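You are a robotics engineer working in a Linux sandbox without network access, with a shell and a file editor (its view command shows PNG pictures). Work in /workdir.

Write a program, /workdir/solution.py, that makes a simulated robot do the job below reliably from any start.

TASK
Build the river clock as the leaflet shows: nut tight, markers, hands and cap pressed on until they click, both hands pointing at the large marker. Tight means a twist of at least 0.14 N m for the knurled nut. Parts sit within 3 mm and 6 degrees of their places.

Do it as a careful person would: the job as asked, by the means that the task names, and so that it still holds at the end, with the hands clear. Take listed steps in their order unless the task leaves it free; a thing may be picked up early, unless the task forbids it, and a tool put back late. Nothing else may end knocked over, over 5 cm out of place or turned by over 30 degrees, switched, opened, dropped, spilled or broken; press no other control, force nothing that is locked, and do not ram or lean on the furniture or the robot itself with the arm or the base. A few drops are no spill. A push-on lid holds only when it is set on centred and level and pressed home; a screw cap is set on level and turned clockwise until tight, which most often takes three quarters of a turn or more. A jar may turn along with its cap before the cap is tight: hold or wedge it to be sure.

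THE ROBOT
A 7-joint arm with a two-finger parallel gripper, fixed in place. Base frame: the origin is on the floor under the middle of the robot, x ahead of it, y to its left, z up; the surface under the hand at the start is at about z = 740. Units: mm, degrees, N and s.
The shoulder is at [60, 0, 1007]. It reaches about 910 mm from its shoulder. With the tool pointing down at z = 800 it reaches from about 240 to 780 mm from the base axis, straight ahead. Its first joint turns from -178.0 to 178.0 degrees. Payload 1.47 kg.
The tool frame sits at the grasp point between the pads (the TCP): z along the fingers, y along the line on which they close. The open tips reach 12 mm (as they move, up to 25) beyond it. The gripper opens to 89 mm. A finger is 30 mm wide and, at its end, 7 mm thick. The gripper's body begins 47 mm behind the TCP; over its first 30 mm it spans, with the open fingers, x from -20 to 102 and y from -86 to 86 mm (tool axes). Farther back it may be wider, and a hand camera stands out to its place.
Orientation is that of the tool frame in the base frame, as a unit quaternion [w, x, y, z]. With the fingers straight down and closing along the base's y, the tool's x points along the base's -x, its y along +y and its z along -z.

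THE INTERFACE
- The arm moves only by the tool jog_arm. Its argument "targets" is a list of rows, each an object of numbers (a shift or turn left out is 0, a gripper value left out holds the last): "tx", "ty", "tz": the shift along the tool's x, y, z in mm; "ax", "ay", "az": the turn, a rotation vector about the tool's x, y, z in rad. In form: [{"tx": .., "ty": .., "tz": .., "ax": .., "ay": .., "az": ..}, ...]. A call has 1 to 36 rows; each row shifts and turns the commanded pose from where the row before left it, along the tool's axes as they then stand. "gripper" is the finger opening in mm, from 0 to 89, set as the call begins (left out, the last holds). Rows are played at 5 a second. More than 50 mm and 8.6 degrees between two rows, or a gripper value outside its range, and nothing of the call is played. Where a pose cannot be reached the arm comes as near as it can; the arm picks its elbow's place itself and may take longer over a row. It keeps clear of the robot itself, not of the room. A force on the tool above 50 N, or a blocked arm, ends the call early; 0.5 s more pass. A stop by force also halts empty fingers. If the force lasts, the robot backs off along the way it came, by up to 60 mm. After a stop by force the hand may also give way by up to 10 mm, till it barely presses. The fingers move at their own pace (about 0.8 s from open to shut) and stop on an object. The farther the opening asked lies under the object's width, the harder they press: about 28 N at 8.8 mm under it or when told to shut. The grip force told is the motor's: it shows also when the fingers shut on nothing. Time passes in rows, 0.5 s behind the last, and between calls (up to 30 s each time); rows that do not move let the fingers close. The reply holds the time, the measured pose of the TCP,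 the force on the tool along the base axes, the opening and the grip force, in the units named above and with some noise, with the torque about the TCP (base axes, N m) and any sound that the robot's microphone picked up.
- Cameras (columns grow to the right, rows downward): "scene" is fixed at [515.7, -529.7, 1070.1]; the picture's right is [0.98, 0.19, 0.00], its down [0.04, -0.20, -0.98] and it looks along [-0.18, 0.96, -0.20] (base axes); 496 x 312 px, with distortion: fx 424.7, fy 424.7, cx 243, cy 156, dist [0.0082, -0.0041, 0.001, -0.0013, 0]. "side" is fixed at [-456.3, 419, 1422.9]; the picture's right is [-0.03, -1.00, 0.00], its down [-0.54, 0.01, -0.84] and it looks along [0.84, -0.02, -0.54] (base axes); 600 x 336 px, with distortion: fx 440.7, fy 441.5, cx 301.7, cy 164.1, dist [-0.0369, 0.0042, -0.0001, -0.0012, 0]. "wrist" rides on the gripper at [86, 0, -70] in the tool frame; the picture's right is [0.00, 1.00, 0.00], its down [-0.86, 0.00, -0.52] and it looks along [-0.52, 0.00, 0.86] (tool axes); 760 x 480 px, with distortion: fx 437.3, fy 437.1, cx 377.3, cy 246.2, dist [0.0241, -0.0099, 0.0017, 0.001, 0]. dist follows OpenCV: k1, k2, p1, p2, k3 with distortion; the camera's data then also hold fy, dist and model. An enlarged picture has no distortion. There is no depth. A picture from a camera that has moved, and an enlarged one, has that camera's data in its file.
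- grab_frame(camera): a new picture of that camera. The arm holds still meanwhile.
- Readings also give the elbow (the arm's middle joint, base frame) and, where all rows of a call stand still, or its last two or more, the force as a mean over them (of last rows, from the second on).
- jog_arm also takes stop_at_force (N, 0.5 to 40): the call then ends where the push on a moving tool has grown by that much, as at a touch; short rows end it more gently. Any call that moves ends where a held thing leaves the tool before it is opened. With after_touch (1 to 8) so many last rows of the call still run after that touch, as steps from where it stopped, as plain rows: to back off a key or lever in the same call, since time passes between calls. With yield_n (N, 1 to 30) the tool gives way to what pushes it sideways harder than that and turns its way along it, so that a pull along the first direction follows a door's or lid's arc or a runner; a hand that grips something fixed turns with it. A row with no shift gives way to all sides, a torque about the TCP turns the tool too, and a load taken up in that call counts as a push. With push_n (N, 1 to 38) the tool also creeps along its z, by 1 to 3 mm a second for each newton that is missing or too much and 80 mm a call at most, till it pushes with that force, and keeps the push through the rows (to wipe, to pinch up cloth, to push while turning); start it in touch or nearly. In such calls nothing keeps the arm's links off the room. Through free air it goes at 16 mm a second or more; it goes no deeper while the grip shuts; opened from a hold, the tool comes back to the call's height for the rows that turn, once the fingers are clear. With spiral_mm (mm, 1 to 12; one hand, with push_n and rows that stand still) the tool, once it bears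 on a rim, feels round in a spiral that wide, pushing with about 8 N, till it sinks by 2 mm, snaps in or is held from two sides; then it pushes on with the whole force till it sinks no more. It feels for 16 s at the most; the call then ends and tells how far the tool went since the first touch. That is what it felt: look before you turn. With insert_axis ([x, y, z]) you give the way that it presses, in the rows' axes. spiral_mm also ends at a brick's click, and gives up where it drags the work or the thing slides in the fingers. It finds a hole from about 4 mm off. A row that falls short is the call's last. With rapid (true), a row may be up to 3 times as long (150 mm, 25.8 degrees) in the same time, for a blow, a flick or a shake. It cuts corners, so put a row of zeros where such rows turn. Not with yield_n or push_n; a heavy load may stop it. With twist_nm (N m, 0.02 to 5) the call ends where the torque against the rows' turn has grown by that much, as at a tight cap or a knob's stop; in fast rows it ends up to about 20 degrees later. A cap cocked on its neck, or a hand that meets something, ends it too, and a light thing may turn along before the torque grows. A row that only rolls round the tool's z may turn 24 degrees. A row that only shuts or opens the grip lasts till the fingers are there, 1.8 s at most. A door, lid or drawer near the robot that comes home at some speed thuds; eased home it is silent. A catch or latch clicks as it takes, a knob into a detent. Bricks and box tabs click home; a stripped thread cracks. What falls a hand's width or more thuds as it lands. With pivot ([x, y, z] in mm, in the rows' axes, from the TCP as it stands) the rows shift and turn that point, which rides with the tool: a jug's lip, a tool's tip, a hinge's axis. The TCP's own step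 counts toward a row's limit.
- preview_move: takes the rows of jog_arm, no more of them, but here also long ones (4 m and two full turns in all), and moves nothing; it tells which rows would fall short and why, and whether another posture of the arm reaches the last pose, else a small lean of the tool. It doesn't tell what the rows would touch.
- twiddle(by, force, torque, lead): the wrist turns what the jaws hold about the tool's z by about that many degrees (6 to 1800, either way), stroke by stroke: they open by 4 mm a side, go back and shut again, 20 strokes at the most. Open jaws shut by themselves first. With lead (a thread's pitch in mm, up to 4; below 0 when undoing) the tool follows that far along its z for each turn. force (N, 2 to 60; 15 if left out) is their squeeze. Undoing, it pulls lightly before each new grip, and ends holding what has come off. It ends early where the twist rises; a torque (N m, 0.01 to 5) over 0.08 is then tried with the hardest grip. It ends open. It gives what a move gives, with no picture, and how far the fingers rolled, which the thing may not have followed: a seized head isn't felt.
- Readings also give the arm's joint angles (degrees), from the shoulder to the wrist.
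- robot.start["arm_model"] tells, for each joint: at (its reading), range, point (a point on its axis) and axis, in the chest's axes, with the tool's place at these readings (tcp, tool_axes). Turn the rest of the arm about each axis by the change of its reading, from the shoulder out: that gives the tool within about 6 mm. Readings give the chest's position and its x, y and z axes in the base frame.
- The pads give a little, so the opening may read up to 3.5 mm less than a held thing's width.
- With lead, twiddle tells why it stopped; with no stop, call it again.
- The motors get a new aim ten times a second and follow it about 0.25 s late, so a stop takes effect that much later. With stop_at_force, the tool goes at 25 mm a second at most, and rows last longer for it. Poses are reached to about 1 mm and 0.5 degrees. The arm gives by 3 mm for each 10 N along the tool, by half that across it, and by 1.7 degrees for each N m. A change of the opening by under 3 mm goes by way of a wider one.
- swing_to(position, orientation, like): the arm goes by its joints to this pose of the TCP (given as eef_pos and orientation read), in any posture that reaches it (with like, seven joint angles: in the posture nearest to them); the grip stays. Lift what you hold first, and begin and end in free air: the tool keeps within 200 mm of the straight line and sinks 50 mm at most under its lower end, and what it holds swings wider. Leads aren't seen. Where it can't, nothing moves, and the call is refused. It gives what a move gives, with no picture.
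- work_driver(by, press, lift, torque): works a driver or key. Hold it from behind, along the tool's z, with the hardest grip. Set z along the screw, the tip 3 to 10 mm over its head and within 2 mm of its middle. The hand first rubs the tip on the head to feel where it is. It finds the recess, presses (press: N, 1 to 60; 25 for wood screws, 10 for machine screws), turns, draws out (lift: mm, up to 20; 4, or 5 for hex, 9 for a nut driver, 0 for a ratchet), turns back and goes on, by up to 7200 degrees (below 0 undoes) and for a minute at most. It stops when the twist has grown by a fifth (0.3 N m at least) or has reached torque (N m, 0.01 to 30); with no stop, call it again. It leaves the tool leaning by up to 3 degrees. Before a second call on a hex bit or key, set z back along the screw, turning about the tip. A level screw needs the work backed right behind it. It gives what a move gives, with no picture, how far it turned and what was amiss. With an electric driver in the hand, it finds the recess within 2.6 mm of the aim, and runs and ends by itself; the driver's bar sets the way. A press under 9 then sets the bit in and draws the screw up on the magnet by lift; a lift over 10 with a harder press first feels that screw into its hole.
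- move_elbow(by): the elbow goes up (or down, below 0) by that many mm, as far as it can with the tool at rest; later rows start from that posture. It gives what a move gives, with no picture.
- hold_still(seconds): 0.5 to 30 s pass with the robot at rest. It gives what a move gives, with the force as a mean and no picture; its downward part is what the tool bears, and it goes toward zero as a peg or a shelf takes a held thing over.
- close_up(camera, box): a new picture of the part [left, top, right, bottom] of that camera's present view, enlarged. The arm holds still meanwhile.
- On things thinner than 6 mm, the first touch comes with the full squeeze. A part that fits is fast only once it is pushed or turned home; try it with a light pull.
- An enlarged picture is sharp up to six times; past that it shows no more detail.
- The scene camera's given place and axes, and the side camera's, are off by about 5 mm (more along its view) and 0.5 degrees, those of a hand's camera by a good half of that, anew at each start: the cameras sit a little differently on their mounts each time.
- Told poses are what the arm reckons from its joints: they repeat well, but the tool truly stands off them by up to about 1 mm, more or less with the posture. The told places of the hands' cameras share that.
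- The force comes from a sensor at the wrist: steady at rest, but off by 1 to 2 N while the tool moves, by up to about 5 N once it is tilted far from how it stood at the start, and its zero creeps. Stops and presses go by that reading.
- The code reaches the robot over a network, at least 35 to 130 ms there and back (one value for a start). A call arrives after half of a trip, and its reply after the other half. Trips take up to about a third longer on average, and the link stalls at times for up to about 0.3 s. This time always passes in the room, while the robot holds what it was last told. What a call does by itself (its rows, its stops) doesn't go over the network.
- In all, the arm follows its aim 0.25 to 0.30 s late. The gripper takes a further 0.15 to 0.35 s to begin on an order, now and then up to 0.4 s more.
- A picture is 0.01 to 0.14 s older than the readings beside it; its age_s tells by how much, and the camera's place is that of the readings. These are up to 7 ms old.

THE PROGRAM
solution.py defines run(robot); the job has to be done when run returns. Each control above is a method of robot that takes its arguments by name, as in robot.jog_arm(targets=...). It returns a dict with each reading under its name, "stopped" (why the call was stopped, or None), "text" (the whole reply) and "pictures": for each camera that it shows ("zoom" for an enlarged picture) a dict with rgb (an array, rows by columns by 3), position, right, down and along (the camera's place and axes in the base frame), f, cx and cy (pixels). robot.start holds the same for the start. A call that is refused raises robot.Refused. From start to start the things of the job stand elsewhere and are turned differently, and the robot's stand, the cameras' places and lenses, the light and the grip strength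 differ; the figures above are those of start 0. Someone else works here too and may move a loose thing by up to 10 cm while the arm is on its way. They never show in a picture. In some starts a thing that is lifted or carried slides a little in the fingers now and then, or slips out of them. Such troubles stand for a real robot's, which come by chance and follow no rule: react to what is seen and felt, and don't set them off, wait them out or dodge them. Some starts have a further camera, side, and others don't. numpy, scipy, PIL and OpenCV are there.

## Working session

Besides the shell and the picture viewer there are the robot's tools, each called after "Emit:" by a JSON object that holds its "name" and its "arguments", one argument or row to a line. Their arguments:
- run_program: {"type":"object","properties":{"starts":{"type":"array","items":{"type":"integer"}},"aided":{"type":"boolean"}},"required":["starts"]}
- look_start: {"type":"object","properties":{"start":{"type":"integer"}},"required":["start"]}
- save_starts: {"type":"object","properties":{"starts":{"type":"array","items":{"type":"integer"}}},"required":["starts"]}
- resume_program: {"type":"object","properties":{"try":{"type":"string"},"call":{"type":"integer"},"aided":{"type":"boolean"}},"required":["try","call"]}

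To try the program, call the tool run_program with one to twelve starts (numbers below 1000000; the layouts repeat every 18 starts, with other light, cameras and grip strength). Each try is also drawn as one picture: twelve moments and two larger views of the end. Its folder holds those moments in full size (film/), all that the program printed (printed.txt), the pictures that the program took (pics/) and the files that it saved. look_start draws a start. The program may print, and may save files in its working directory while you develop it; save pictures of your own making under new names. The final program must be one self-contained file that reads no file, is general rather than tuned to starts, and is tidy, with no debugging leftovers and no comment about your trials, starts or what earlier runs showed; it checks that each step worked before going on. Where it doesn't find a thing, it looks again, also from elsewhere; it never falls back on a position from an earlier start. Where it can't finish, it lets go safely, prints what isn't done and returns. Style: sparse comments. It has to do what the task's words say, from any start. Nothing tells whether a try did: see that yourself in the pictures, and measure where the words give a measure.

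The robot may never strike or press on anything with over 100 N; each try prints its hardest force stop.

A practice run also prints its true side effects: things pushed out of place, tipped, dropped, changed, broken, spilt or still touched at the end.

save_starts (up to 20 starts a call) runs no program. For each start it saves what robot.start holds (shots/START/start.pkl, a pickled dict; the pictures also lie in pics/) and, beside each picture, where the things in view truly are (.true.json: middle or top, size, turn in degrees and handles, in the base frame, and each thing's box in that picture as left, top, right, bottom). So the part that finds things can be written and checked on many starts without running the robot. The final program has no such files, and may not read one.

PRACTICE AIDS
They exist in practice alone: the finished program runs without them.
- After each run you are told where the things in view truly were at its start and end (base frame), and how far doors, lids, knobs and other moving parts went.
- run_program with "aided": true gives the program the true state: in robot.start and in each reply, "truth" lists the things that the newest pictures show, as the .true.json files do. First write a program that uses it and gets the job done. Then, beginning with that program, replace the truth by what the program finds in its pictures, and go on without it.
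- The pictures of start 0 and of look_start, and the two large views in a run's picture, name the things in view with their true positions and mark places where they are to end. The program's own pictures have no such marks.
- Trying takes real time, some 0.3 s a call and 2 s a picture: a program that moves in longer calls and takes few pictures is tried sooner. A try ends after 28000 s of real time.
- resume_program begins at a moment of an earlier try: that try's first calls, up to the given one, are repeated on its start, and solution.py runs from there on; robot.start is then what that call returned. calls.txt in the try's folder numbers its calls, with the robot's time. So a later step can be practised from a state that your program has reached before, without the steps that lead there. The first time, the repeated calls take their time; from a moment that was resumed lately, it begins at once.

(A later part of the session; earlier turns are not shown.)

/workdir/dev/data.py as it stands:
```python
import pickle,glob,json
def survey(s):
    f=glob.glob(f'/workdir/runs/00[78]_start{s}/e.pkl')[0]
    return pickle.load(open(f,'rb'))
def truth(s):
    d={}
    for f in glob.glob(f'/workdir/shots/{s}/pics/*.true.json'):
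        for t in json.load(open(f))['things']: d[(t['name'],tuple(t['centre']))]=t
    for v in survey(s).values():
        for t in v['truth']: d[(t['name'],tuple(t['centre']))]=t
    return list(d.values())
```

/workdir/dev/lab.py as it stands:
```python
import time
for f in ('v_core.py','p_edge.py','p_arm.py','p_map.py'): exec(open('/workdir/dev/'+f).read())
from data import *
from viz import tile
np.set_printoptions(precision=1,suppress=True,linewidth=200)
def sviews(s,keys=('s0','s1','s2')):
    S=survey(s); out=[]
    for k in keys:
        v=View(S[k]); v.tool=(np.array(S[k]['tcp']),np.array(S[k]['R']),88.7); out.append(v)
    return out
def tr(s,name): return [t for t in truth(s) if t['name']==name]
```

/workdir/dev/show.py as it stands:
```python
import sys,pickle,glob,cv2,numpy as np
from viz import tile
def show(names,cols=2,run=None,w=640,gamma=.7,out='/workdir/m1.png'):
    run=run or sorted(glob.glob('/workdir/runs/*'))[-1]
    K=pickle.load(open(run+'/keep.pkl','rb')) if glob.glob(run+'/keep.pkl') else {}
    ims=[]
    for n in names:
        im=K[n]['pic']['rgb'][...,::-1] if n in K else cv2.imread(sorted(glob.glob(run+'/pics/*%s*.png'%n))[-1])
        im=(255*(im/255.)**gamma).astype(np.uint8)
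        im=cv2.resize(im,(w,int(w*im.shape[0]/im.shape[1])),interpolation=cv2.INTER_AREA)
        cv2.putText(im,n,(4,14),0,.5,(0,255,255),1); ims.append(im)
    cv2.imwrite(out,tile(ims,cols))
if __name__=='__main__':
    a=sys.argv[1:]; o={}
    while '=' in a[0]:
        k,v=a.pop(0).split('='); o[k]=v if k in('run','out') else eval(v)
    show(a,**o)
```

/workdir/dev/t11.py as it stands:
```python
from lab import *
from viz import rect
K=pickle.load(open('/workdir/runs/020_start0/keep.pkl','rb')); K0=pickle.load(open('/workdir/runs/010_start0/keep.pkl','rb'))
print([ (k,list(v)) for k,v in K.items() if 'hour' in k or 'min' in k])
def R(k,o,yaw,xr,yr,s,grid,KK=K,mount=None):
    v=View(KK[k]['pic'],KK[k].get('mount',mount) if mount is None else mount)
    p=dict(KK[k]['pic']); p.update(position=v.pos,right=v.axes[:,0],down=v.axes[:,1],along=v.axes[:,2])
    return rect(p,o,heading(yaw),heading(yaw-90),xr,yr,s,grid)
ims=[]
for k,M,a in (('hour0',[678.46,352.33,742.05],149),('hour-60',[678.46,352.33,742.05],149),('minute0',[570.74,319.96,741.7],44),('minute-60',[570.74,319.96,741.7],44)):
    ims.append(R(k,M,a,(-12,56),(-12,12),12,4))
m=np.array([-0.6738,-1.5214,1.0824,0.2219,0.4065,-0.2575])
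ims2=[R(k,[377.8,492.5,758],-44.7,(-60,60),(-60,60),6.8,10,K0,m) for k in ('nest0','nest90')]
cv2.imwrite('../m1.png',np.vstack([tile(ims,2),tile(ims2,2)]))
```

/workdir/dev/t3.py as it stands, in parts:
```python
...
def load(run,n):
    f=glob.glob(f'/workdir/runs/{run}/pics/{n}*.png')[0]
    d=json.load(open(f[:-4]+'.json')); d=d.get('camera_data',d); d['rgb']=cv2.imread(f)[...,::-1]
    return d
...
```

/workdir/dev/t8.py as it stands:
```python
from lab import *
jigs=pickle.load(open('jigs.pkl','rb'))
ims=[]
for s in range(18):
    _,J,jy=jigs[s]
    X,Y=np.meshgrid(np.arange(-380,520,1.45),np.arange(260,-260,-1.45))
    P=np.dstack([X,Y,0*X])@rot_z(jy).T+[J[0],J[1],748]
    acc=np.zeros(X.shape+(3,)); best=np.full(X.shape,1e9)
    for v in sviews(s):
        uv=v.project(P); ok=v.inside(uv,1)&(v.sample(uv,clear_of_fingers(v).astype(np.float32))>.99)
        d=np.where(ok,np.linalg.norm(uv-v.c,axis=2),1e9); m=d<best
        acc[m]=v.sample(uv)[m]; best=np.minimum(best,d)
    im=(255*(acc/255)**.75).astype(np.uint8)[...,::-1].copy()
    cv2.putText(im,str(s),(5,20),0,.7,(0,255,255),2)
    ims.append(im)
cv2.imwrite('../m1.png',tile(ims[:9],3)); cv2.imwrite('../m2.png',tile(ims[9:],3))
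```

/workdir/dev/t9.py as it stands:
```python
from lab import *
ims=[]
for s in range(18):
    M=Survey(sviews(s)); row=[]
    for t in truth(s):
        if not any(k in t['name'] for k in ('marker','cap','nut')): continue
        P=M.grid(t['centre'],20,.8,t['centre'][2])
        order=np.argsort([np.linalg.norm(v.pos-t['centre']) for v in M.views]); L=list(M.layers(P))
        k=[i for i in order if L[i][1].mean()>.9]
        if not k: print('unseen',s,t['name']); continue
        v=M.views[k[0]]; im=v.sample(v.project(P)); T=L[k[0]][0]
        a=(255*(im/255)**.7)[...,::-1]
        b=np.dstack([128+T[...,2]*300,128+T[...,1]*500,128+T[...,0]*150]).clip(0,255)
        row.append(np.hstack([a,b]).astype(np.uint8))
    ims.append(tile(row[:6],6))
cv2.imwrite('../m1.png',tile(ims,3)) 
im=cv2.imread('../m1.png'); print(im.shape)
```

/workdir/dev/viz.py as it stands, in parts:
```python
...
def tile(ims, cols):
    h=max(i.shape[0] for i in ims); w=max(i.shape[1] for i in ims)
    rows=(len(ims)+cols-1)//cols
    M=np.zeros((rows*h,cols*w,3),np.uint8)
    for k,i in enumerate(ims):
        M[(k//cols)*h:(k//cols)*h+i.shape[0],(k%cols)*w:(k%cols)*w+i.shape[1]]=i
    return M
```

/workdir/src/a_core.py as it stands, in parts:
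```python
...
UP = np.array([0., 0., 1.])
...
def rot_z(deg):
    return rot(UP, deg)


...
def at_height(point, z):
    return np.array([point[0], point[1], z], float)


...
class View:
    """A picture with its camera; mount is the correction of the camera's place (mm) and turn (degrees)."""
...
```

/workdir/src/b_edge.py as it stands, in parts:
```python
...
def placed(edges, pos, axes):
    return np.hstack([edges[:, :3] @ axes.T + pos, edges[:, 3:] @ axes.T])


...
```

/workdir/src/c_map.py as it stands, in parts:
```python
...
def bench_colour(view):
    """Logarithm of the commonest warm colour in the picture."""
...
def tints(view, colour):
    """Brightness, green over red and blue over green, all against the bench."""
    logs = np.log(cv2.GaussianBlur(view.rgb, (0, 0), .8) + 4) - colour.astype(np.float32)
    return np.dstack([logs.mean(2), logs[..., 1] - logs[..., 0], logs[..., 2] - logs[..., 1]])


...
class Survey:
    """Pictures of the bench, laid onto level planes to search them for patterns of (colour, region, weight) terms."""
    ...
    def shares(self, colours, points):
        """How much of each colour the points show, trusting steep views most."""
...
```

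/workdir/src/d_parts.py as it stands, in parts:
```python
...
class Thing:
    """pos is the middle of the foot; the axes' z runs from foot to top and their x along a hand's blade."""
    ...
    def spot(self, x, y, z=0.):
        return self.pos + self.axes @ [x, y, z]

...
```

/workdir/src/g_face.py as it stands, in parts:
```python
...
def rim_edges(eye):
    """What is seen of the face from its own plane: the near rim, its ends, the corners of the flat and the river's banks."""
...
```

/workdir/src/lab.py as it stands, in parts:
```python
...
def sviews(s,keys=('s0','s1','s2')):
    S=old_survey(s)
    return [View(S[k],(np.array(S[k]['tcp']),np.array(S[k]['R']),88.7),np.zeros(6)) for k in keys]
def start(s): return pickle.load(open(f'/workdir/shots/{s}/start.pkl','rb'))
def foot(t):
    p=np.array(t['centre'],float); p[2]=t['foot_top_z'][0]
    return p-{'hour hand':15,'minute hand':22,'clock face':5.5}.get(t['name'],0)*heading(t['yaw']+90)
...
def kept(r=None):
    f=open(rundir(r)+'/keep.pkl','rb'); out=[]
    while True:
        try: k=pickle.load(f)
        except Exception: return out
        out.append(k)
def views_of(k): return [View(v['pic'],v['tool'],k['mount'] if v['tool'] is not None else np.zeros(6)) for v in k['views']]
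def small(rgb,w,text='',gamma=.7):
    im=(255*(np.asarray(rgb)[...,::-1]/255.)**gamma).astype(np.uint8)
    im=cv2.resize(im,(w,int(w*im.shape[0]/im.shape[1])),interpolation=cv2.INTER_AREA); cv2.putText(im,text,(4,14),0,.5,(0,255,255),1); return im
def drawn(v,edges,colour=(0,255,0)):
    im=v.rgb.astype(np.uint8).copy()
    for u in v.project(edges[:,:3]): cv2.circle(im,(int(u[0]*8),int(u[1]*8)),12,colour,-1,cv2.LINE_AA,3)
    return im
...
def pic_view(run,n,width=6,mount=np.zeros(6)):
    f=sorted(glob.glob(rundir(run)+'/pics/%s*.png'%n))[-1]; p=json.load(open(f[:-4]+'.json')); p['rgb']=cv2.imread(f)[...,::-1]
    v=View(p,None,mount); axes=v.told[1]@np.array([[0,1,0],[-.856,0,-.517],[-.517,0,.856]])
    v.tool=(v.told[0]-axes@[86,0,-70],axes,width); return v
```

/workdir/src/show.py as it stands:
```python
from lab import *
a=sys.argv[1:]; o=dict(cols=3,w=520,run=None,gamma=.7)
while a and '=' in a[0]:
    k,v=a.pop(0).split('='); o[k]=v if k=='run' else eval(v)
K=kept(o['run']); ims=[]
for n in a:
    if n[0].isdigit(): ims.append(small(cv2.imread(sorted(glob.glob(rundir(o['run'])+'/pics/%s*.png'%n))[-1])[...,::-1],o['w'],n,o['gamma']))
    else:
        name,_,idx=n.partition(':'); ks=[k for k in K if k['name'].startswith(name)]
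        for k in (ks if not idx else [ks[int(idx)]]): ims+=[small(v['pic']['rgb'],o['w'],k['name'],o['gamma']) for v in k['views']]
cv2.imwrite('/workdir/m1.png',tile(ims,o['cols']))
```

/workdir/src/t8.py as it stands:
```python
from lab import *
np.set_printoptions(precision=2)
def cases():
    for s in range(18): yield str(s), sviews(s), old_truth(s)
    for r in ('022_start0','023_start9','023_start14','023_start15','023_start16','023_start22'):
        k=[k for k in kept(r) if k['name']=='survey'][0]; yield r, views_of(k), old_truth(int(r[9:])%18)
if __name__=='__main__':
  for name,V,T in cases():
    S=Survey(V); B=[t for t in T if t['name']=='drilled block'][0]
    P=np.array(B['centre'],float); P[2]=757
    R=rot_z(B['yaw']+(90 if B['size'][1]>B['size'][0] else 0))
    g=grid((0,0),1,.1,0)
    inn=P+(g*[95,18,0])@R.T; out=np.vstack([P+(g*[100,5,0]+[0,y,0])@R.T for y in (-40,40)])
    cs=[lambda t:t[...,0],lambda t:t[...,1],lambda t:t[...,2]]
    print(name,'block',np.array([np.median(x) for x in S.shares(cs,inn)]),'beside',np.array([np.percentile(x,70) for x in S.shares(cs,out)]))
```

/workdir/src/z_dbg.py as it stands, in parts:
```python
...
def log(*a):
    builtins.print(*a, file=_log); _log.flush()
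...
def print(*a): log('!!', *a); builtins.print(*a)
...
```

```bash
cd /workdir/src; python3 show.py cols=2 w=600 run=024_start21 004 007 009 012; cp ../m1.png ../m2.png; cat > t12.py <<'E'
from lab import *
ims=[]
for r in ('024_start23','024_start30'):
    k=[k for k in kept(r) if k['name']=='heldface'][0]; v=views_of(k)[0]
    T=[t for t in k['truth'] if t['name']=='clock face'][0]; p=foot(T); ax=rot_z(T['yaw'])
    print(p,T['yaw'],v.tool)
    ims.append(small(drawn(v,placed(rim_edges((v.pos-p)@ax),p,ax)[::2]),760,r))
    ims.append(small(v.rgb,760,r))
cv2.imwrite('/workdir/m1.png',tile(ims,2))
E
python3 t12.py
```

```text
[384.2 424.  827. ] -44.0 (array([301.4, 388.1, 834.5]), array([[ 0.3, -0. ,  1. ],
       [-1. , -0. ,  0.3],
       [ 0. , -1. , -0. ]]), 14.1)
[451.1 348.1 826. ] -45.0 (array([389.8, 414.4, 834. ]), array([[-0.8,  0. ,  0.6],
       [-0.6, -0. , -0.8],
       [-0. , -1. ,  0. ]]), 14.1)
```

View /workdir/m2.png

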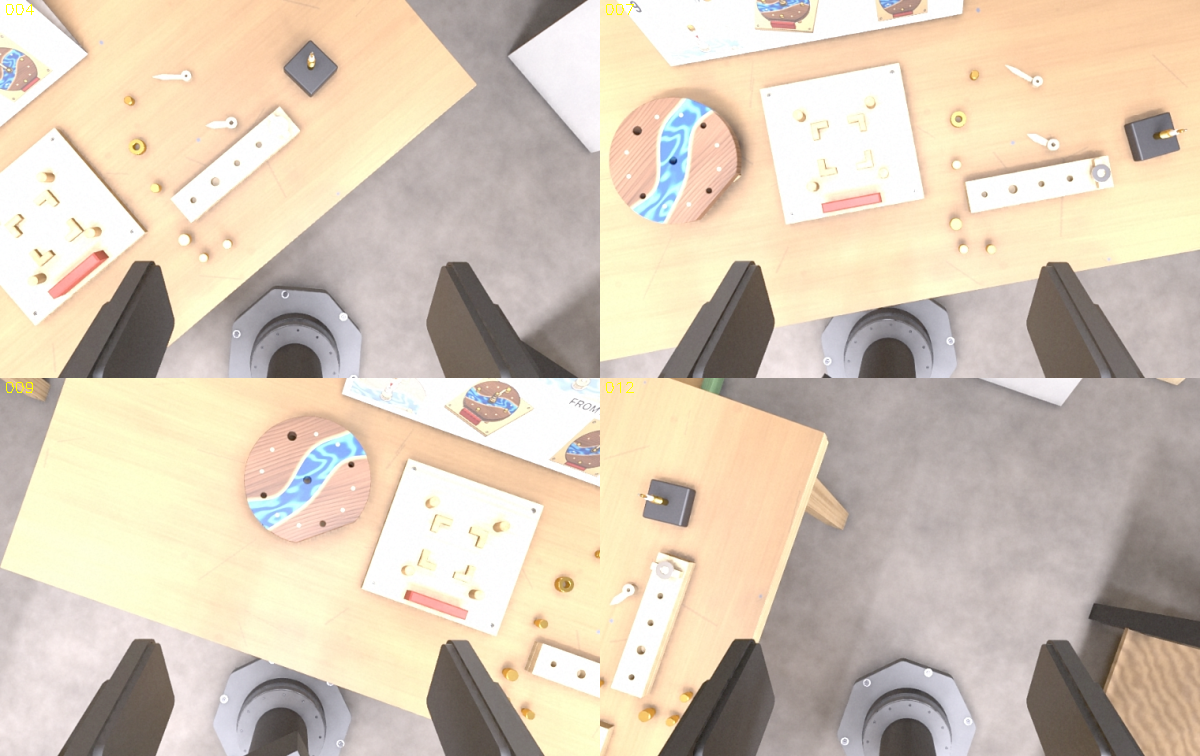

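View /workdir/m1.png

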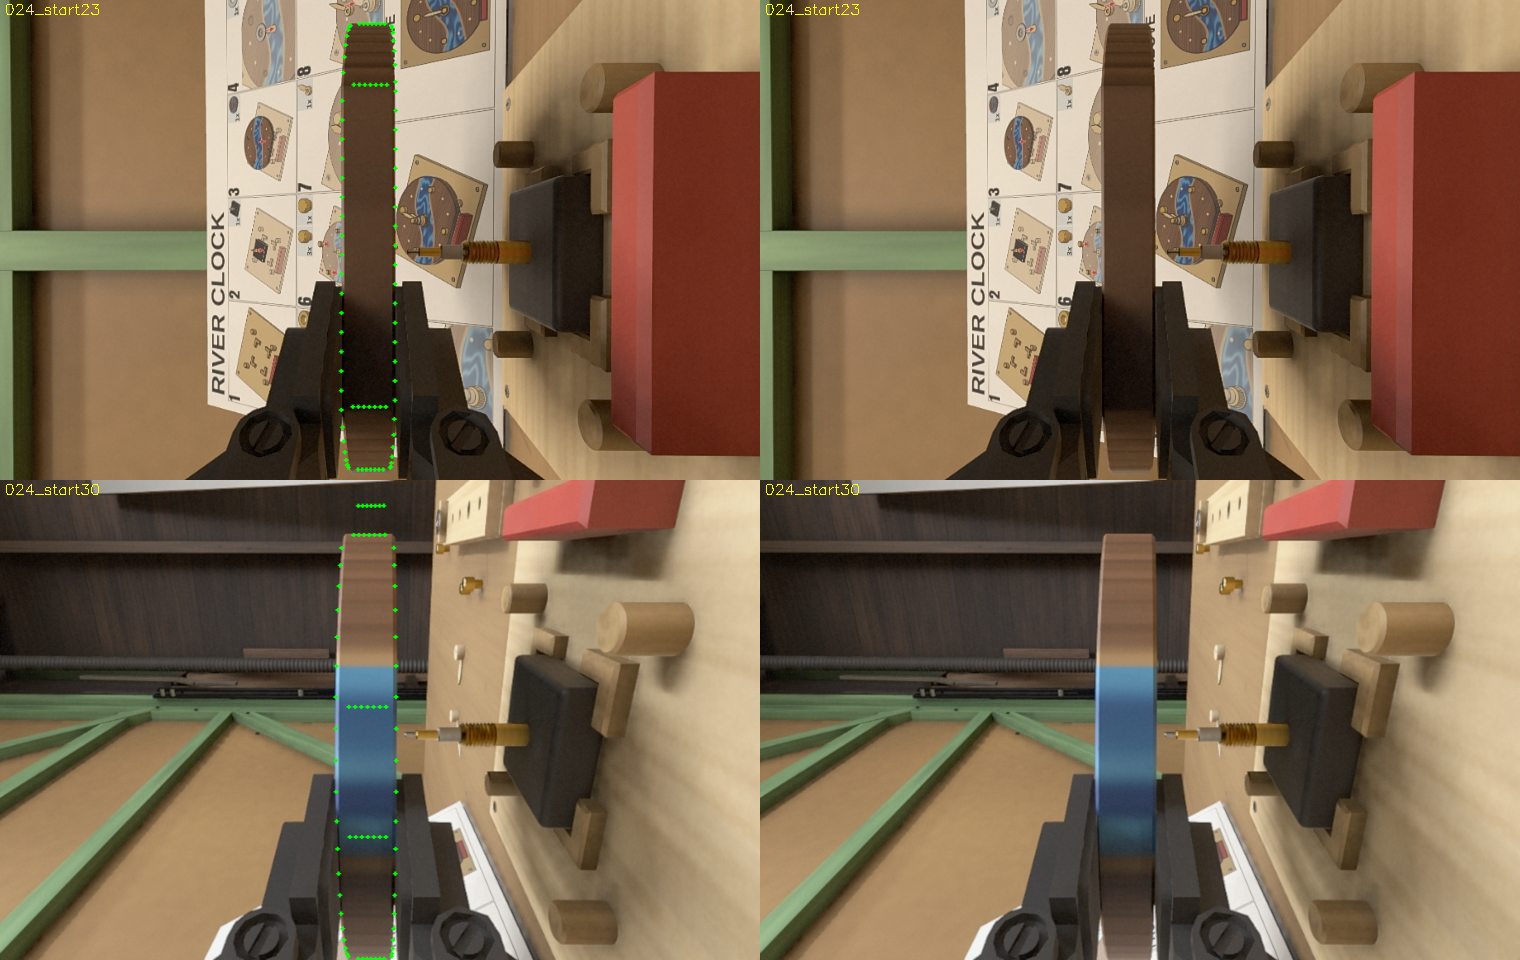

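```bash
cd /workdir/src; cat t9.py; cat > t13.py <<'E'
from lab import *
for n in ('004','007','009'):
    v=pic_view('024_start21',n,88.7); c=bench_colour(v); t=tints(v,c)
    print(n,np.exp(c)-4, 'mean',v.rgb.mean())
    for name,p in (('board',(510,340)),):
        pass
v=pic_view('024_start21','007',88.7); c=bench_colour(v); t=tints(v,c)
for name,(x,y) in dict(board=(310,120),board2=(250,230),fence=(318,255),block=(540,240),bench=(600,60),bench2=(150,300),hand=(558,104),nut=(448,150),m1=(452,208),m2=(451,283),m3=(461,314),m4=(496,314),m5=(474,95),washer=(640,212),walnut=(50,180),leaf=(300,30),case=(700,170),floor=(700,430)).items():
    print(name,v.rgb[y,x],t[y,x].round(2).tolist())
cv2.imwrite('/workdir/m1.png',cv2.resize(v.rgb[30:340,380:760,::-1].astype(np.uint8),None,fx=3,fy=3,interpolation=cv2.INTER_CUBIC))
E
python3 t13.py
```

```text
from t8 import *
jigs=pickle.load(open('../dev/jigs.pkl','rb'))
np.set_printoptions(precision=0)
NAMES={'clock face':'face','clock movement':'movement','drilled block':'block','knurled nut':'nut'}
def check(name,V,T,s):
    b=Bench.__new__(Bench); b.things=[Thing('jig',at_height(jigs[s][1],752),rot_z(jigs[s][2]))]; b.surveys=1
    b.arm=Arm.__new__(Arm); b.arm.kin=Kinematics(start(s))
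    S=Survey(V); t0=time.time(); b.map_fixtures(S); t1=time.time(); b.map_parts(S); t2=time.time()
    T=[t for t in T if t['name']!='drying rest']; out=[]
    for t in b.things:
        if t.kind in('jig','leaflet'): out.append(t.kind[0]); continue
        c=min(T,key=lambda c:apart(foot(c),t.pos)); d=apart(foot(c),t.pos)
        ok=d<10 and (NAMES.get(c['name'],c['name'])==t.kind or t.kind=='stud' and ('marker' in c['name'] or 'cap' in c['name']))
        if ok: T.remove(c)
        if not ok: out.append('FALSE %s %s'%(t.kind,t.pos))
        elif t.kind in HANDS: out.append('%.0f/%.0f/%.2f'%(d,wrap(t.yaw-c['yaw']-90),S.near(PATTERNS[t.kind],t.pos+4*UP,1,.7,[t.yaw])[0]))
        elif t.kind=='block': out.append('B%.0f/%.2f'%(d,S.near(PATTERNS['block'],t.pos+17*UP,3,2.,[t.yaw])[0]))
    print(name,' '.join(out),'missed',[c['name'] for c in T if c['name']!='leaflet'],len(b.free),'%.1f %.1f'%(t1-t0,t2-t1),flush=True)
for name,V,T in cases(): check(name,V,T,int(name.split('start')[-1])%18)
004 [254.2 215.7 163.7] mean 179.81348
007 [254.1 208.8 160.3] mean 197.94626
009 [253.9 211.7 162.3] mean 202.95906
board [255. 255. 255.] [0.2199999988079071, 0.1899999976158142, 0.25999999046325684]
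board2 [255. 253. 254.] [0.20999999344348907, 0.1899999976158142, 0.25999999046325684]
fence [255. 166. 165.] [-0.07000000029802322, -0.23999999463558197, 0.25]
block [255. 255. 255.] [0.2199999988079071, 0.1899999976158142, 0.25999999046325684]
bench [255. 194. 144.] [-0.05000000074505806, -0.07000000029802322, -0.029999999329447746]
bench2 [255. 237. 184.] [0.07999999821186066, 0.11999999731779099, 0.009999999776482582]
hand [255. 253. 249.] [0.20000000298023224, 0.1899999976158142, 0.23000000417232513]
nut [255. 254. 159.] [0.029999999329447746, 0.17000000178813934, -0.20999999344348907]
m1 [255. 255. 255.] [0.2199999988079071, 0.1899999976158142, 0.25999999046325684]
m2 [253. 252. 198.] [0.14000000059604645, 0.1899999976158142, 0.029999999329447746]
m3 [255. 255. 242.] [0.20000000298023224, 0.1899999976158142, 0.20000000298023224]
m4 [255. 255. 200.] [0.12999999523162842, 0.1899999976158142, 0.009999999776482582]
m5 [252. 191.  87.] [-0.23000000417232513, -0.07000000029802322, -0.5099999904632568]
washer [174. 168. 178.] [-0.17000000178813934, 0.1599999964237213, 0.3100000023841858]
walnut [245. 181. 147.] [-0.05999999865889549, -0.09000000357627869, 0.05999999865889549]
leaf [255. 255. 255.] [0.2199999988079071, 0.1899999976158142, 0.25999999046325684]
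case [91. 84. 87.] [-0.949999988079071, 0.10999999940395355, 0.2800000011920929]
floor [186. 172. 170.] [-0.15000000596046448, 0.11999999731779099, 0.23999999463558197]
```

View /workdir/m1.png

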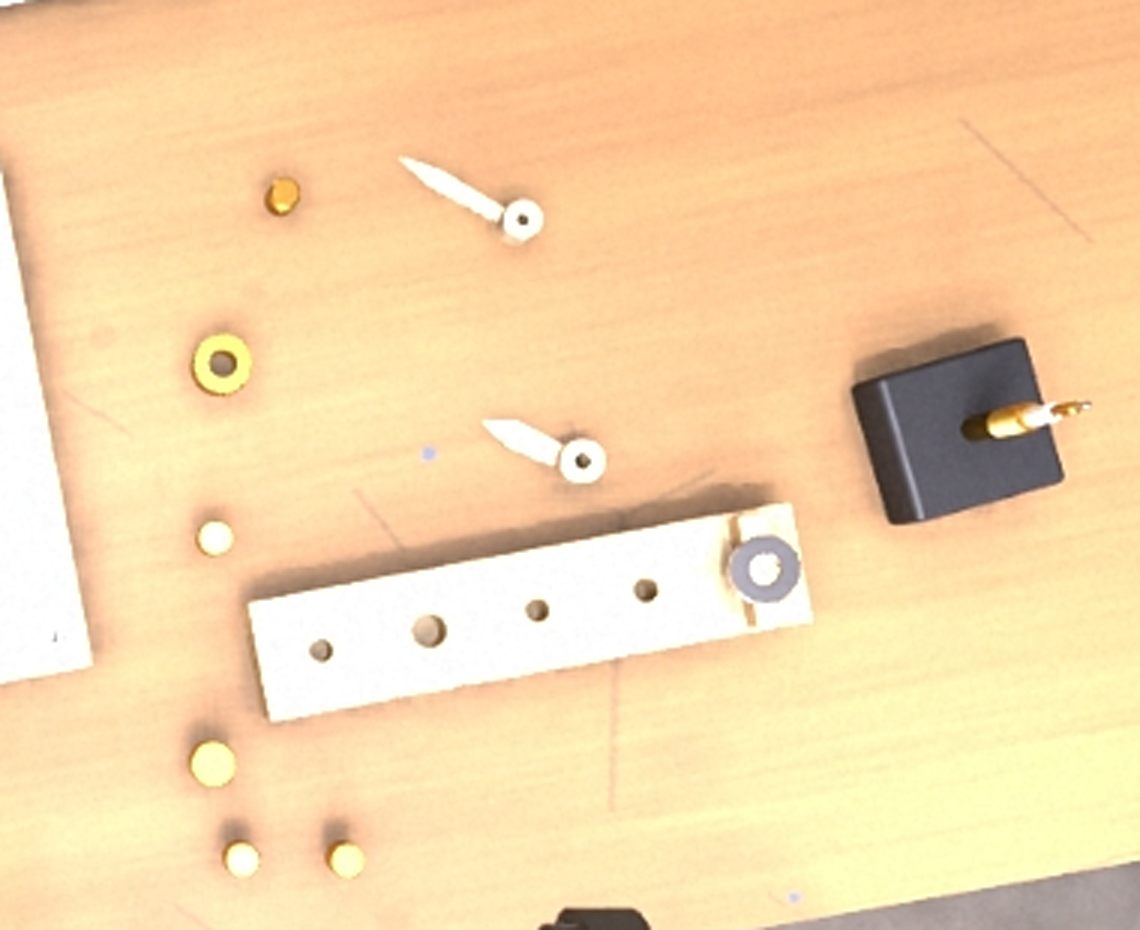

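Emit:
{"name": "save_starts", "arguments": {
  "starts": [100,101,102,103,104,105,106,107,108,109,110,111,112,113,114,115,116,117,118,119]
}}

```text
shots/100: start.pkl, pics/000_scene.true.json, pics/000_wrist.true.json, pics/000_side.true.json
shots/101: start.pkl, pics/000_scene.true.json, pics/000_wrist.true.json, pics/000_side.true.json
shots/102: start.pkl, pics/000_scene.true.json, pics/000_wrist.true.json, pics/000_side.true.json
shots/103: start.pkl, pics/000_scene.true.json, pics/000_wrist.true.json, pics/000_side.true.json
shots/104: start.pkl, pics/000_scene.true.json, pics/000_wrist.true.json, pics/000_side.true.json
shots/105: start.pkl, pics/000_scene.true.json, pics/000_wrist.true.json, pics/000_side.true.json
shots/106: start.pkl, pics/000_scene.true.json, pics/000_wrist.true.json, pics/000_side.true.json
shots/107: start.pkl, pics/000_scene.true.json, pics/000_wrist.true.json, pics/000_side.true.json
shots/108: start.pkl, pics/000_scene.true.json, pics/000_wrist.true.json, pics/000_side.true.json
shots/109: start.pkl, pics/000_scene.true.json, pics/000_wrist.true.json, pics/000_side.true.json
shots/110: start.pkl, pics/000_scene.true.json, pics/000_wrist.true.json, pics/000_side.true.json
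shots/111: start.pkl, pics/000_scene.true.json, pics/000_wrist.true.json, pics/000_side.true.json
shots/112: start.pkl, pics/000_scene.true.json, pics/000_wrist.true.json, pics/000_side.true.json
shots/113: start.pkl, pics/000_scene.true.json, pics/000_wrist.true.json, pics/000_side.true.json
shots/114: start.pkl, pics/000_scene.true.json, pics/000_wrist.true.json, pics/000_side.true.json
shots/115: start.pkl, pics/000_scene.true.json, pics/000_wrist.true.json, pics/000_side.true.json
shots/116: start.pkl, pics/000_scene.true.json, pics/000_wrist.true.json, pics/000_side.true.json
shots/117: start.pkl, pics/000_scene.true.json, pics/000_wrist.true.json, pics/000_side.true.json
shots/118: start.pkl, pics/000_scene.true.json, pics/000_wrist.true.json, pics/000_side.true.json
shots/119: start.pkl, pics/000_scene.true.json, pics/000_wrist.true.json, pics/000_side.true.json
```

```bash
cd /workdir/src; cat > t14.py <<'E'
from lab import *
import os
rows={}
for s in sorted(int(d) for d in os.listdir('/workdir/shots')):
    S=start(s); v=View(S['pictures']['wrist'],None,np.zeros(6))
    c=np.exp(bench_colour(v))-4
    rows.setdefault(s%18,[]).append('%d:(%d,%d,%d)m%d'%(s,*c,v.rgb.mean()))
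for k in sorted(rows): print(k,*rows[k])
ims=[small(start(s)['pictures']['wrist']['rgb'],300,str(s),1) for s in range(100,120)]
cv2.imwrite('/workdir/m1.png',tile(ims,5))
E
python3 t14.py; cat ../shots/100/pics/000_wrist.json | head -c 900; python3 -c "
from t8 import *
for name,V,T in cases(): print(name,[(np.exp(bench_colour(v))-4).round().astype(int).tolist() for v in V], [int(v.rgb.mean()) for v in V])"
```

```text
0 0:(182,130,84)m118 108:(145,109,73)m122
1 1:(154,113,78)m129 109:(217,167,106)m134
2 2:(123,97,68)m79 110:(122,91,67)m102
3 3:(127,93,61)m85 111:(180,144,95)m96
4 4:(199,152,103)m97 112:(157,114,77)m96
5 5:(135,105,72)m98 113:(107,79,51)m90
6 6:(111,86,62)m88 114:(136,96,61)m97
7 7:(131,99,70)m86 115:(157,122,83)m92
8 8:(170,127,89)m116 116:(131,98,66)m98
9 9:(122,89,59)m103 117:(164,123,78)m140
10 10:(113,84,56)m86 100:(146,106,72)m84 118:(125,92,62)m84
11 11:(158,111,71)m105 101:(125,89,59)m87 119:(148,111,72)m102
12 12:(115,83,56)m90 102:(138,108,76)m86
13 13:(129,97,63)m90 103:(134,97,64)m84
14 14:(111,81,53)m85 104:(114,86,60)m100
15 15:(178,141,100)m121 105:(144,107,75)m101
16 16:(143,106,73)m93 106:(124,98,70)m99
17 17:(119,83,55)m88 107:(128,96,66)m101
{"position": [355.0, -141.1, 1096.0], "right": [-0.002, 1.0, 0.0009], "down": [0.8559, 0.0013, 0.5172], "along": [0.5172, 0.0019, -0.8559], "f": 437.3, "cx": 377.3, "cy": 246.2, "fy": 437.1, "dist": [0.0241, -0.0099, 0.0017, 0.001, 0], "model": "radial", "age_s": 0.036}0 [[207, 153, 103], [180, 130, 86], [220, 162, 109]] [126, 133, 154]
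1 [[135, 99, 70], [138, 102, 71], [154, 114, 79]] [99, 109, 118]
2 [[120, 95, 69], [123, 97, 71], [114, 90, 67]] [92, 97, 86]
3 [[141, 104, 72], [149, 110, 76], [135, 99, 69]] [98, 106, 94]
4 [[159, 119, 82], [161, 119, 82], [160, 119, 83]] [109, 108, 103]
5 [[123, 97, 70], [120, 93, 66], [141, 111, 78]] [90, 99, 108]
6 [[108, 85, 63], [118, 92, 67], [121, 94, 69]] [88, 102, 101]
7 [[127, 97, 71], [118, 90, 65], [125, 95, 71]] [97, 90, 91]
8 [[165, 123, 90], [169, 127, 91], [166, 124, 89]] [117, 136, 133]
9 [[130, 96, 67], [150, 111, 76], [138, 102, 70]] [97, 119, 108]
10 [[124, 93, 63], [120, 90, 60], [119, 89, 61]] [89, 86, 82]
11 [[131, 93, 62], [163, 115, 77], [161, 115, 77]] [88, 121, 119]
12 [[116, 85, 59], [118, 86, 59], [131, 95, 66]] [83, 87, 93]
13 [[124, 94, 64], [124, 94, 63], [137, 104, 70]] [86, 92, 100]
14 [[117, 87, 59], [116, 84, 57], [133, 98, 67]] [74, 93, 102]
15 [[151, 119, 87], [149, 119, 87], [156, 125, 93]] [118, 128, 128]
16 [[153, 115, 80], [163, 121, 84], [164, 123, 84]] [96, 112, 111]
17 [[112, 79, 54], [112, 80, 53], [123, 87, 58]] [78, 88, 95]
022_start0 [[196, 144, 98], [204, 148, 100], [205, 150, 100]] [131, 159, 153]
023_start9 [[143, 106, 75], [139, 103, 70], [135, 99, 68]] [100, 105, 103]
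023_start14 [[121, 89, 61], [122, 89, 61], [125, 93, 63]] [81, 96, 94]
023_start15 [[159, 127, 93], [159, 128, 94], [171, 138, 101]] [112, 130, 139]
023_start16 [[155, 115, 81], [139, 102, 70], [155, 116, 80]] [108, 107, 118]
023_start22 [[150, 107, 74], [143, 102, 69], [140, 100, 68]] [100, 104, 105]
```

View /workdir/m1.png

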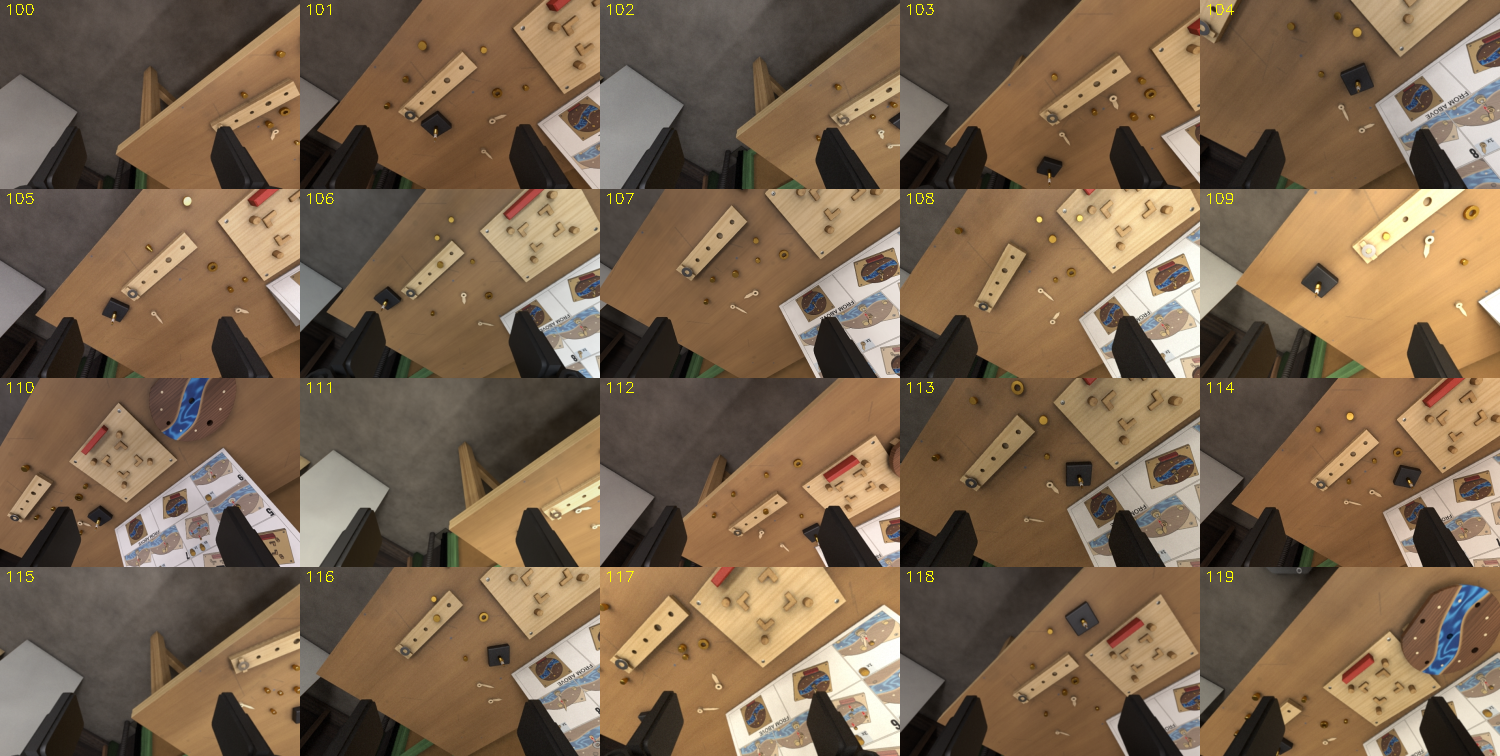

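```bash
cd /workdir/src; python3 show.py cols=5 w=300 gamma=1 run=024_start21 000_w 001 004 007 009 012 014 017 020 023 000_sc 000_si
```

```text
(no output)
```

View /workdir/m1.png

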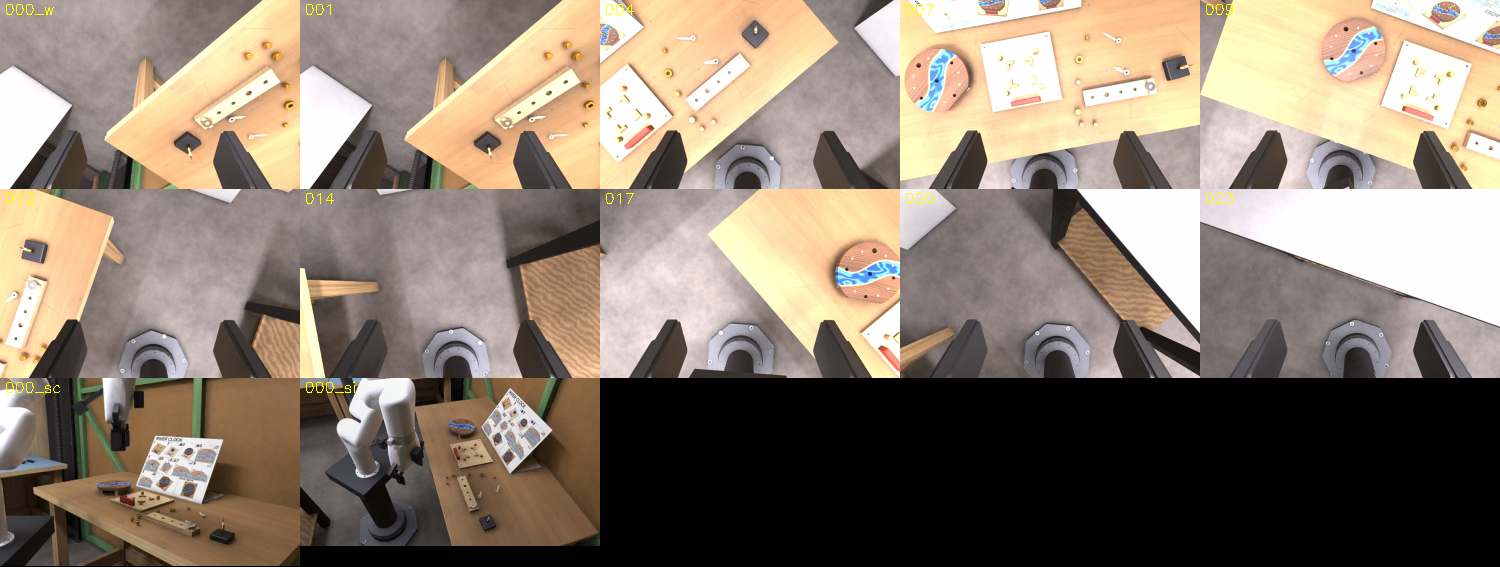

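Emit:
{"name": "save_starts", "arguments": {
  "starts": [120,121,122,123,124,125,126,127,128,129,130,131,132,133,134,135,136,137,138,139]
}}

```text
shots/120: start.pkl, pics/000_scene.true.json, pics/000_wrist.true.json, pics/000_side.true.json
shots/121: start.pkl, pics/000_scene.true.json, pics/000_wrist.true.json, pics/000_side.true.json
shots/122: start.pkl, pics/000_scene.true.json, pics/000_wrist.true.json, pics/000_side.true.json
shots/123: start.pkl, pics/000_scene.true.json, pics/000_wrist.true.json, pics/000_side.true.json
shots/124: start.pkl, pics/000_scene.true.json, pics/000_wrist.true.json, pics/000_side.true.json
shots/125: start.pkl, pics/000_scene.true.json, pics/000_wrist.true.json, pics/000_side.true.json
shots/126: start.pkl, pics/000_scene.true.json, pics/000_wrist.true.json, pics/000_side.true.json
shots/127: start.pkl, pics/000_scene.true.json, pics/000_wrist.true.json, pics/000_side.true.json
shots/128: start.pkl, pics/000_scene.true.json, pics/000_wrist.true.json, pics/000_side.true.json
shots/129: start.pkl, pics/000_scene.true.json, pics/000_wrist.true.json, pics/000_side.true.json
shots/130: start.pkl, pics/000_scene.true.json, pics/000_wrist.true.json, pics/000_side.true.json
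shots/131: start.pkl, pics/000_scene.true.json, pics/000_wrist.true.json, pics/000_side.true.json
shots/132: start.pkl, pics/000_scene.true.json, pics/000_wrist.true.json, pics/000_side.true.json
shots/133: start.pkl, pics/000_scene.true.json, pics/000_wrist.true.json, pics/000_side.true.json
shots/134: start.pkl, pics/000_scene.true.json, pics/000_wrist.true.json, pics/000_side.true.json
shots/135: start.pkl, pics/000_scene.true.json, pics/000_wrist.true.json, pics/000_side.true.json
shots/136: start.pkl, pics/000_scene.true.json, pics/000_wrist.true.json, pics/000_side.true.json
shots/137: start.pkl, pics/000_scene.true.json, pics/000_wrist.true.json, pics/000_side.true.json
shots/138: start.pkl, pics/000_scene.true.json, pics/000_wrist.true.json, pics/000_side.true.json
shots/139: start.pkl, pics/000_scene.true.json, pics/000_wrist.true.json, pics/000_side.true.json
```

Emit:
{"name": "save_starts", "arguments": {
  "starts": [140,141,142,143,144,145,146,147,148,149,150,151,152,153,154,155,156,157,158,159]
}}

```text
shots/140: start.pkl, pics/000_scene.true.json, pics/000_wrist.true.json, pics/000_side.true.json
shots/141: start.pkl, pics/000_scene.true.json, pics/000_wrist.true.json, pics/000_side.true.json
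shots/142: start.pkl, pics/000_scene.true.json, pics/000_wrist.true.json, pics/000_side.true.json
shots/143: start.pkl, pics/000_scene.true.json, pics/000_wrist.true.json, pics/000_side.true.json
shots/144: start.pkl, pics/000_scene.true.json, pics/000_wrist.true.json, pics/000_side.true.json
shots/145: start.pkl, pics/000_scene.true.json, pics/000_wrist.true.json, pics/000_side.true.json
shots/146: start.pkl, pics/000_scene.true.json, pics/000_wrist.true.json, pics/000_side.true.json
shots/147: start.pkl, pics/000_scene.true.json, pics/000_wrist.true.json, pics/000_side.true.json
shots/148: start.pkl, pics/000_scene.true.json, pics/000_wrist.true.json, pics/000_side.true.json
shots/149: start.pkl, pics/000_scene.true.json, pics/000_wrist.true.json, pics/000_side.true.json
shots/150: start.pkl, pics/000_scene.true.json, pics/000_wrist.true.json, pics/000_side.true.json
shots/151: start.pkl, pics/000_scene.true.json, pics/000_wrist.true.json, pics/000_side.true.json
shots/152: start.pkl, pics/000_scene.true.json, pics/000_wrist.true.json, pics/000_side.true.json
shots/153: start.pkl, pics/000_scene.true.json, pics/000_wrist.true.json, pics/000_side.true.json
shots/154: start.pkl, pics/000_scene.true.json, pics/000_wrist.true.json, pics/000_side.true.json
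shots/155: start.pkl, pics/000_scene.true.json, pics/000_wrist.true.json, pics/000_side.true.json
shots/156: start.pkl, pics/000_scene.true.json, pics/000_wrist.true.json, pics/000_side.true.json
shots/157: start.pkl, pics/000_scene.true.json, pics/000_wrist.true.json, pics/000_side.true.json
shots/158: start.pkl, pics/000_scene.true.json, pics/000_wrist.true.json, pics/000_side.true.json
shots/159: start.pkl, pics/000_scene.true.json, pics/000_wrist.true.json, pics/000_side.true.json
```

```bash
cd /workdir/src; cat > t14.py <<'E'
from lab import *
import os
rows={}
for s in sorted(int(d) for d in os.listdir('/workdir/shots')):
    S=start(s); v=View(S['pictures']['wrist'],None,np.zeros(6))
    c=np.exp(bench_colour(v))-4
    rows.setdefault(s%18,[]).append('%d:%d(%.2f,%.2f)'%(s,c[0],np.log(c[0]/c[1]),np.log(c[1]/c[2])))
for k in sorted(rows): print(k,*rows[k])
v=pic_view('024_start21','000_w'); print(np.exp(bench_colour(v))-4)
E
python3 t14.py
```

```text
0 0:182(0.33,0.43) 108:145(0.28,0.40) 126:107(0.31,0.44) 144:129(0.37,0.45)
1 1:154(0.31,0.37) 109:217(0.26,0.45) 127:171(0.32,0.44) 145:110(0.26,0.32)
2 2:123(0.24,0.34) 110:122(0.29,0.31) 128:140(0.28,0.42) 146:165(0.34,0.39)
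3 3:127(0.32,0.41) 111:180(0.22,0.42) 129:135(0.30,0.40) 147:198(0.28,0.36)
4 4:199(0.27,0.39) 112:157(0.32,0.39) 130:159(0.29,0.39) 148:188(0.34,0.43)
5 5:135(0.25,0.37) 113:107(0.30,0.44) 131:160(0.28,0.40) 149:135(0.33,0.44)
6 6:111(0.25,0.33) 114:136(0.35,0.45) 132:128(0.32,0.46) 150:142(0.25,0.37)
7 7:131(0.28,0.34) 115:157(0.25,0.38) 133:162(0.30,0.36) 151:163(0.33,0.45)
8 8:170(0.29,0.36) 116:131(0.29,0.39) 134:138(0.19,0.38) 152:154(0.30,0.37)
9 9:122(0.32,0.41) 117:164(0.29,0.45) 135:131(0.23,0.32) 153:126(0.28,0.35)
10 10:113(0.29,0.41) 100:146(0.31,0.39) 118:125(0.30,0.39) 136:147(0.29,0.39) 154:152(0.28,0.36)
11 11:158(0.36,0.44) 101:125(0.34,0.41) 119:148(0.29,0.43) 137:150(0.34,0.48) 155:150(0.34,0.41)
12 12:115(0.33,0.39) 102:138(0.25,0.35) 120:112(0.30,0.38) 138:119(0.24,0.33) 156:139(0.31,0.40)
13 13:129(0.28,0.44) 103:134(0.32,0.42) 121:135(0.27,0.39) 139:154(0.26,0.36) 157:154(0.31,0.38)
14 14:111(0.32,0.42) 104:114(0.28,0.36) 122:163(0.33,0.44) 140:189(0.31,0.40) 158:111(0.36,0.43)
15 15:178(0.23,0.34) 105:144(0.30,0.36) 123:109(0.27,0.34) 141:170(0.30,0.38) 159:161(0.33,0.42)
16 16:143(0.30,0.37) 106:124(0.23,0.34) 124:151(0.25,0.35) 142:156(0.25,0.35)
17 17:119(0.35,0.42) 107:128(0.29,0.37) 125:145(0.36,0.47) 143:121(0.31,0.45)
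[254.1 209.2 153.4]
```

```bash
cd /workdir/src; cat t8.py | head -20; cat t11.py; cat > t13.py <<'E'
from lab import *
# class colours vs truth for normal & bright
def probe(V,T,name):
    S=Survey(V); out=[]
    face=[t for t in T if t['name']=='clock face'][0]; p=foot(face)+14*UP; R=rot_z(face['yaw'])
    pts={'walnut':[p+R@[x,y,0] for x in(-30,-20,20,30) for y in (-55,-45,45,55)],'river':[p+R@[x,24.5*np.sin(x/39),0] for x in range(-70,71,10)]}
    jg=pickle.load(open('../dev/jigs.pkl','rb'))[int(name)%18]; J=Thing('jig',at_height(jg[1],752),rot_z(jg[2]))
    pts['board']=[J.spot(x,y) for x in(-75,-70,70,75) for y in(-30,0,30)]
    pts['fence']=[J.spot(x,-81,26) for x in range(-30,31,10)]
    m=[t for t in T if t['name']=='clock movement'][0]; pts['case']=[foot(m)+rot_z(m['yaw'])@[x,y,18] for x in(-20,20) for y in (-20,0,20)]
    for k,P in pts.items():
        r=S.shares([lambda t:t[...,0],lambda t:t[...,1],lambda t:t[...,2]],np.array([P]))
        out.append('%s %.2f %.2f %.2f'%(k,*[np.median(x) for x in r]))
    print(name,(np.exp(bench_colour(V[1]))-4).round(),*out,sep=' | ')
for s in (0,2,3,8,11,15,17): probe(sviews(s),old_truth(s),str(s))
probe([pic_view('024_start21',n,88.7) for n in('004','007','009')],old_truth(3),'21')
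E
python3 t13.py
```

```text
from lab import *
np.set_printoptions(precision=2)
def cases():
    for s in range(18): yield str(s), sviews(s), old_truth(s)
    for r in ('022_start0','023_start9','023_start14','023_start15','023_start16','023_start22'):
        k=[k for k in kept(r) if k['name']=='survey'][0]; yield r, views_of(k), old_truth(int(r[9:])%18)
if __name__=='__main__':
  for name,V,T in cases():
    S=Survey(V); B=[t for t in T if t['name']=='drilled block'][0]
    P=np.array(B['centre'],float); P[2]=757
    R=rot_z(B['yaw']+(90 if B['size'][1]>B['size'][0] else 0))
    g=grid((0,0),1,.1,0)
    inn=P+(g*[95,18,0])@R.T; out=np.vstack([P+(g*[100,5,0]+[0,y,0])@R.T for y in (-40,40)])
    cs=[lambda t:t[...,0],lambda t:t[...,1],lambda t:t[...,2]]
    print(name,'block',np.array([np.median(x) for x in S.shares(cs,inn)]),'beside',np.array([np.percentile(x,70) for x in S.shares(cs,out)]))
from lab import *
for r in sys.argv[1:]:
    for k in kept(r):
        if k['name'] in('stud','nut','washer','movement')+HANDS:
            b=bench_of(k); th=Thing(k['name'],*k['guess']); T=min(k['truth'],key=lambda t:apart(foot(t),th.pos))
            if 'washer'==k['name']: th.pos[2]=766
            ok=b.locate(th,views_of(k)); print(r[4:],k['name'],'|',T['name'],T['tilt'],'->',ok,th.kind,'%.0f'%th.axes[2,2],th.pos-foot(T))
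0 | [180. 130.  86.] | walnut -0.01 -0.02 0.13 | river -0.02 0.64 0.76 | board 0.44 0.27 0.13 | fence 0.00 -0.44 0.25 | case -0.32 0.21 0.36
2 | [123.  97.  71.] | walnut -0.08 0.00 0.14 | river -0.03 0.65 0.75 | board 0.47 0.11 0.06 | fence -0.09 -0.55 0.24 | case -0.44 0.24 0.35
3 | [149. 110.  76.] | walnut -0.07 -0.02 0.12 | river -0.11 0.68 0.76 | board 0.49 0.11 0.06 | fence -0.09 -0.54 0.25 | case -0.68 0.24 0.35
8 | [169. 127.  91.] | walnut 0.00 -0.01 0.14 | river 0.00 0.62 0.70 | board 0.47 0.12 0.09 | fence 0.00 -0.48 0.27 | case -0.55 0.23 0.36
11 | [163. 115.  77.] | walnut -0.04 0.00 0.17 | river 0.03 0.59 0.71 | board 0.41 0.11 0.08 | fence -0.14 -0.54 0.24 | case -0.40 0.25 0.35
15 | [149. 119.  87.] | walnut -0.03 0.00 0.17 | river -0.11 0.56 0.74 | board 0.43 0.10 0.08 | fence -0.04 -0.47 0.27 | case -0.54 0.22 0.35
17 | [112.  80.  53.] | walnut -0.09 0.00 0.18 | river -0.11 0.64 0.82 | board 0.50 0.12 0.09 | fence 0.01 -0.51 0.28 | case -0.14 0.25 0.38
21 | [254. 209. 160.] | walnut -0.02 -0.06 0.12 | river -0.05 0.54 0.42 | board 0.21 0.18 0.26 | fence -0.21 -0.35 0.18 | case -0.66 0.15 0.35
```

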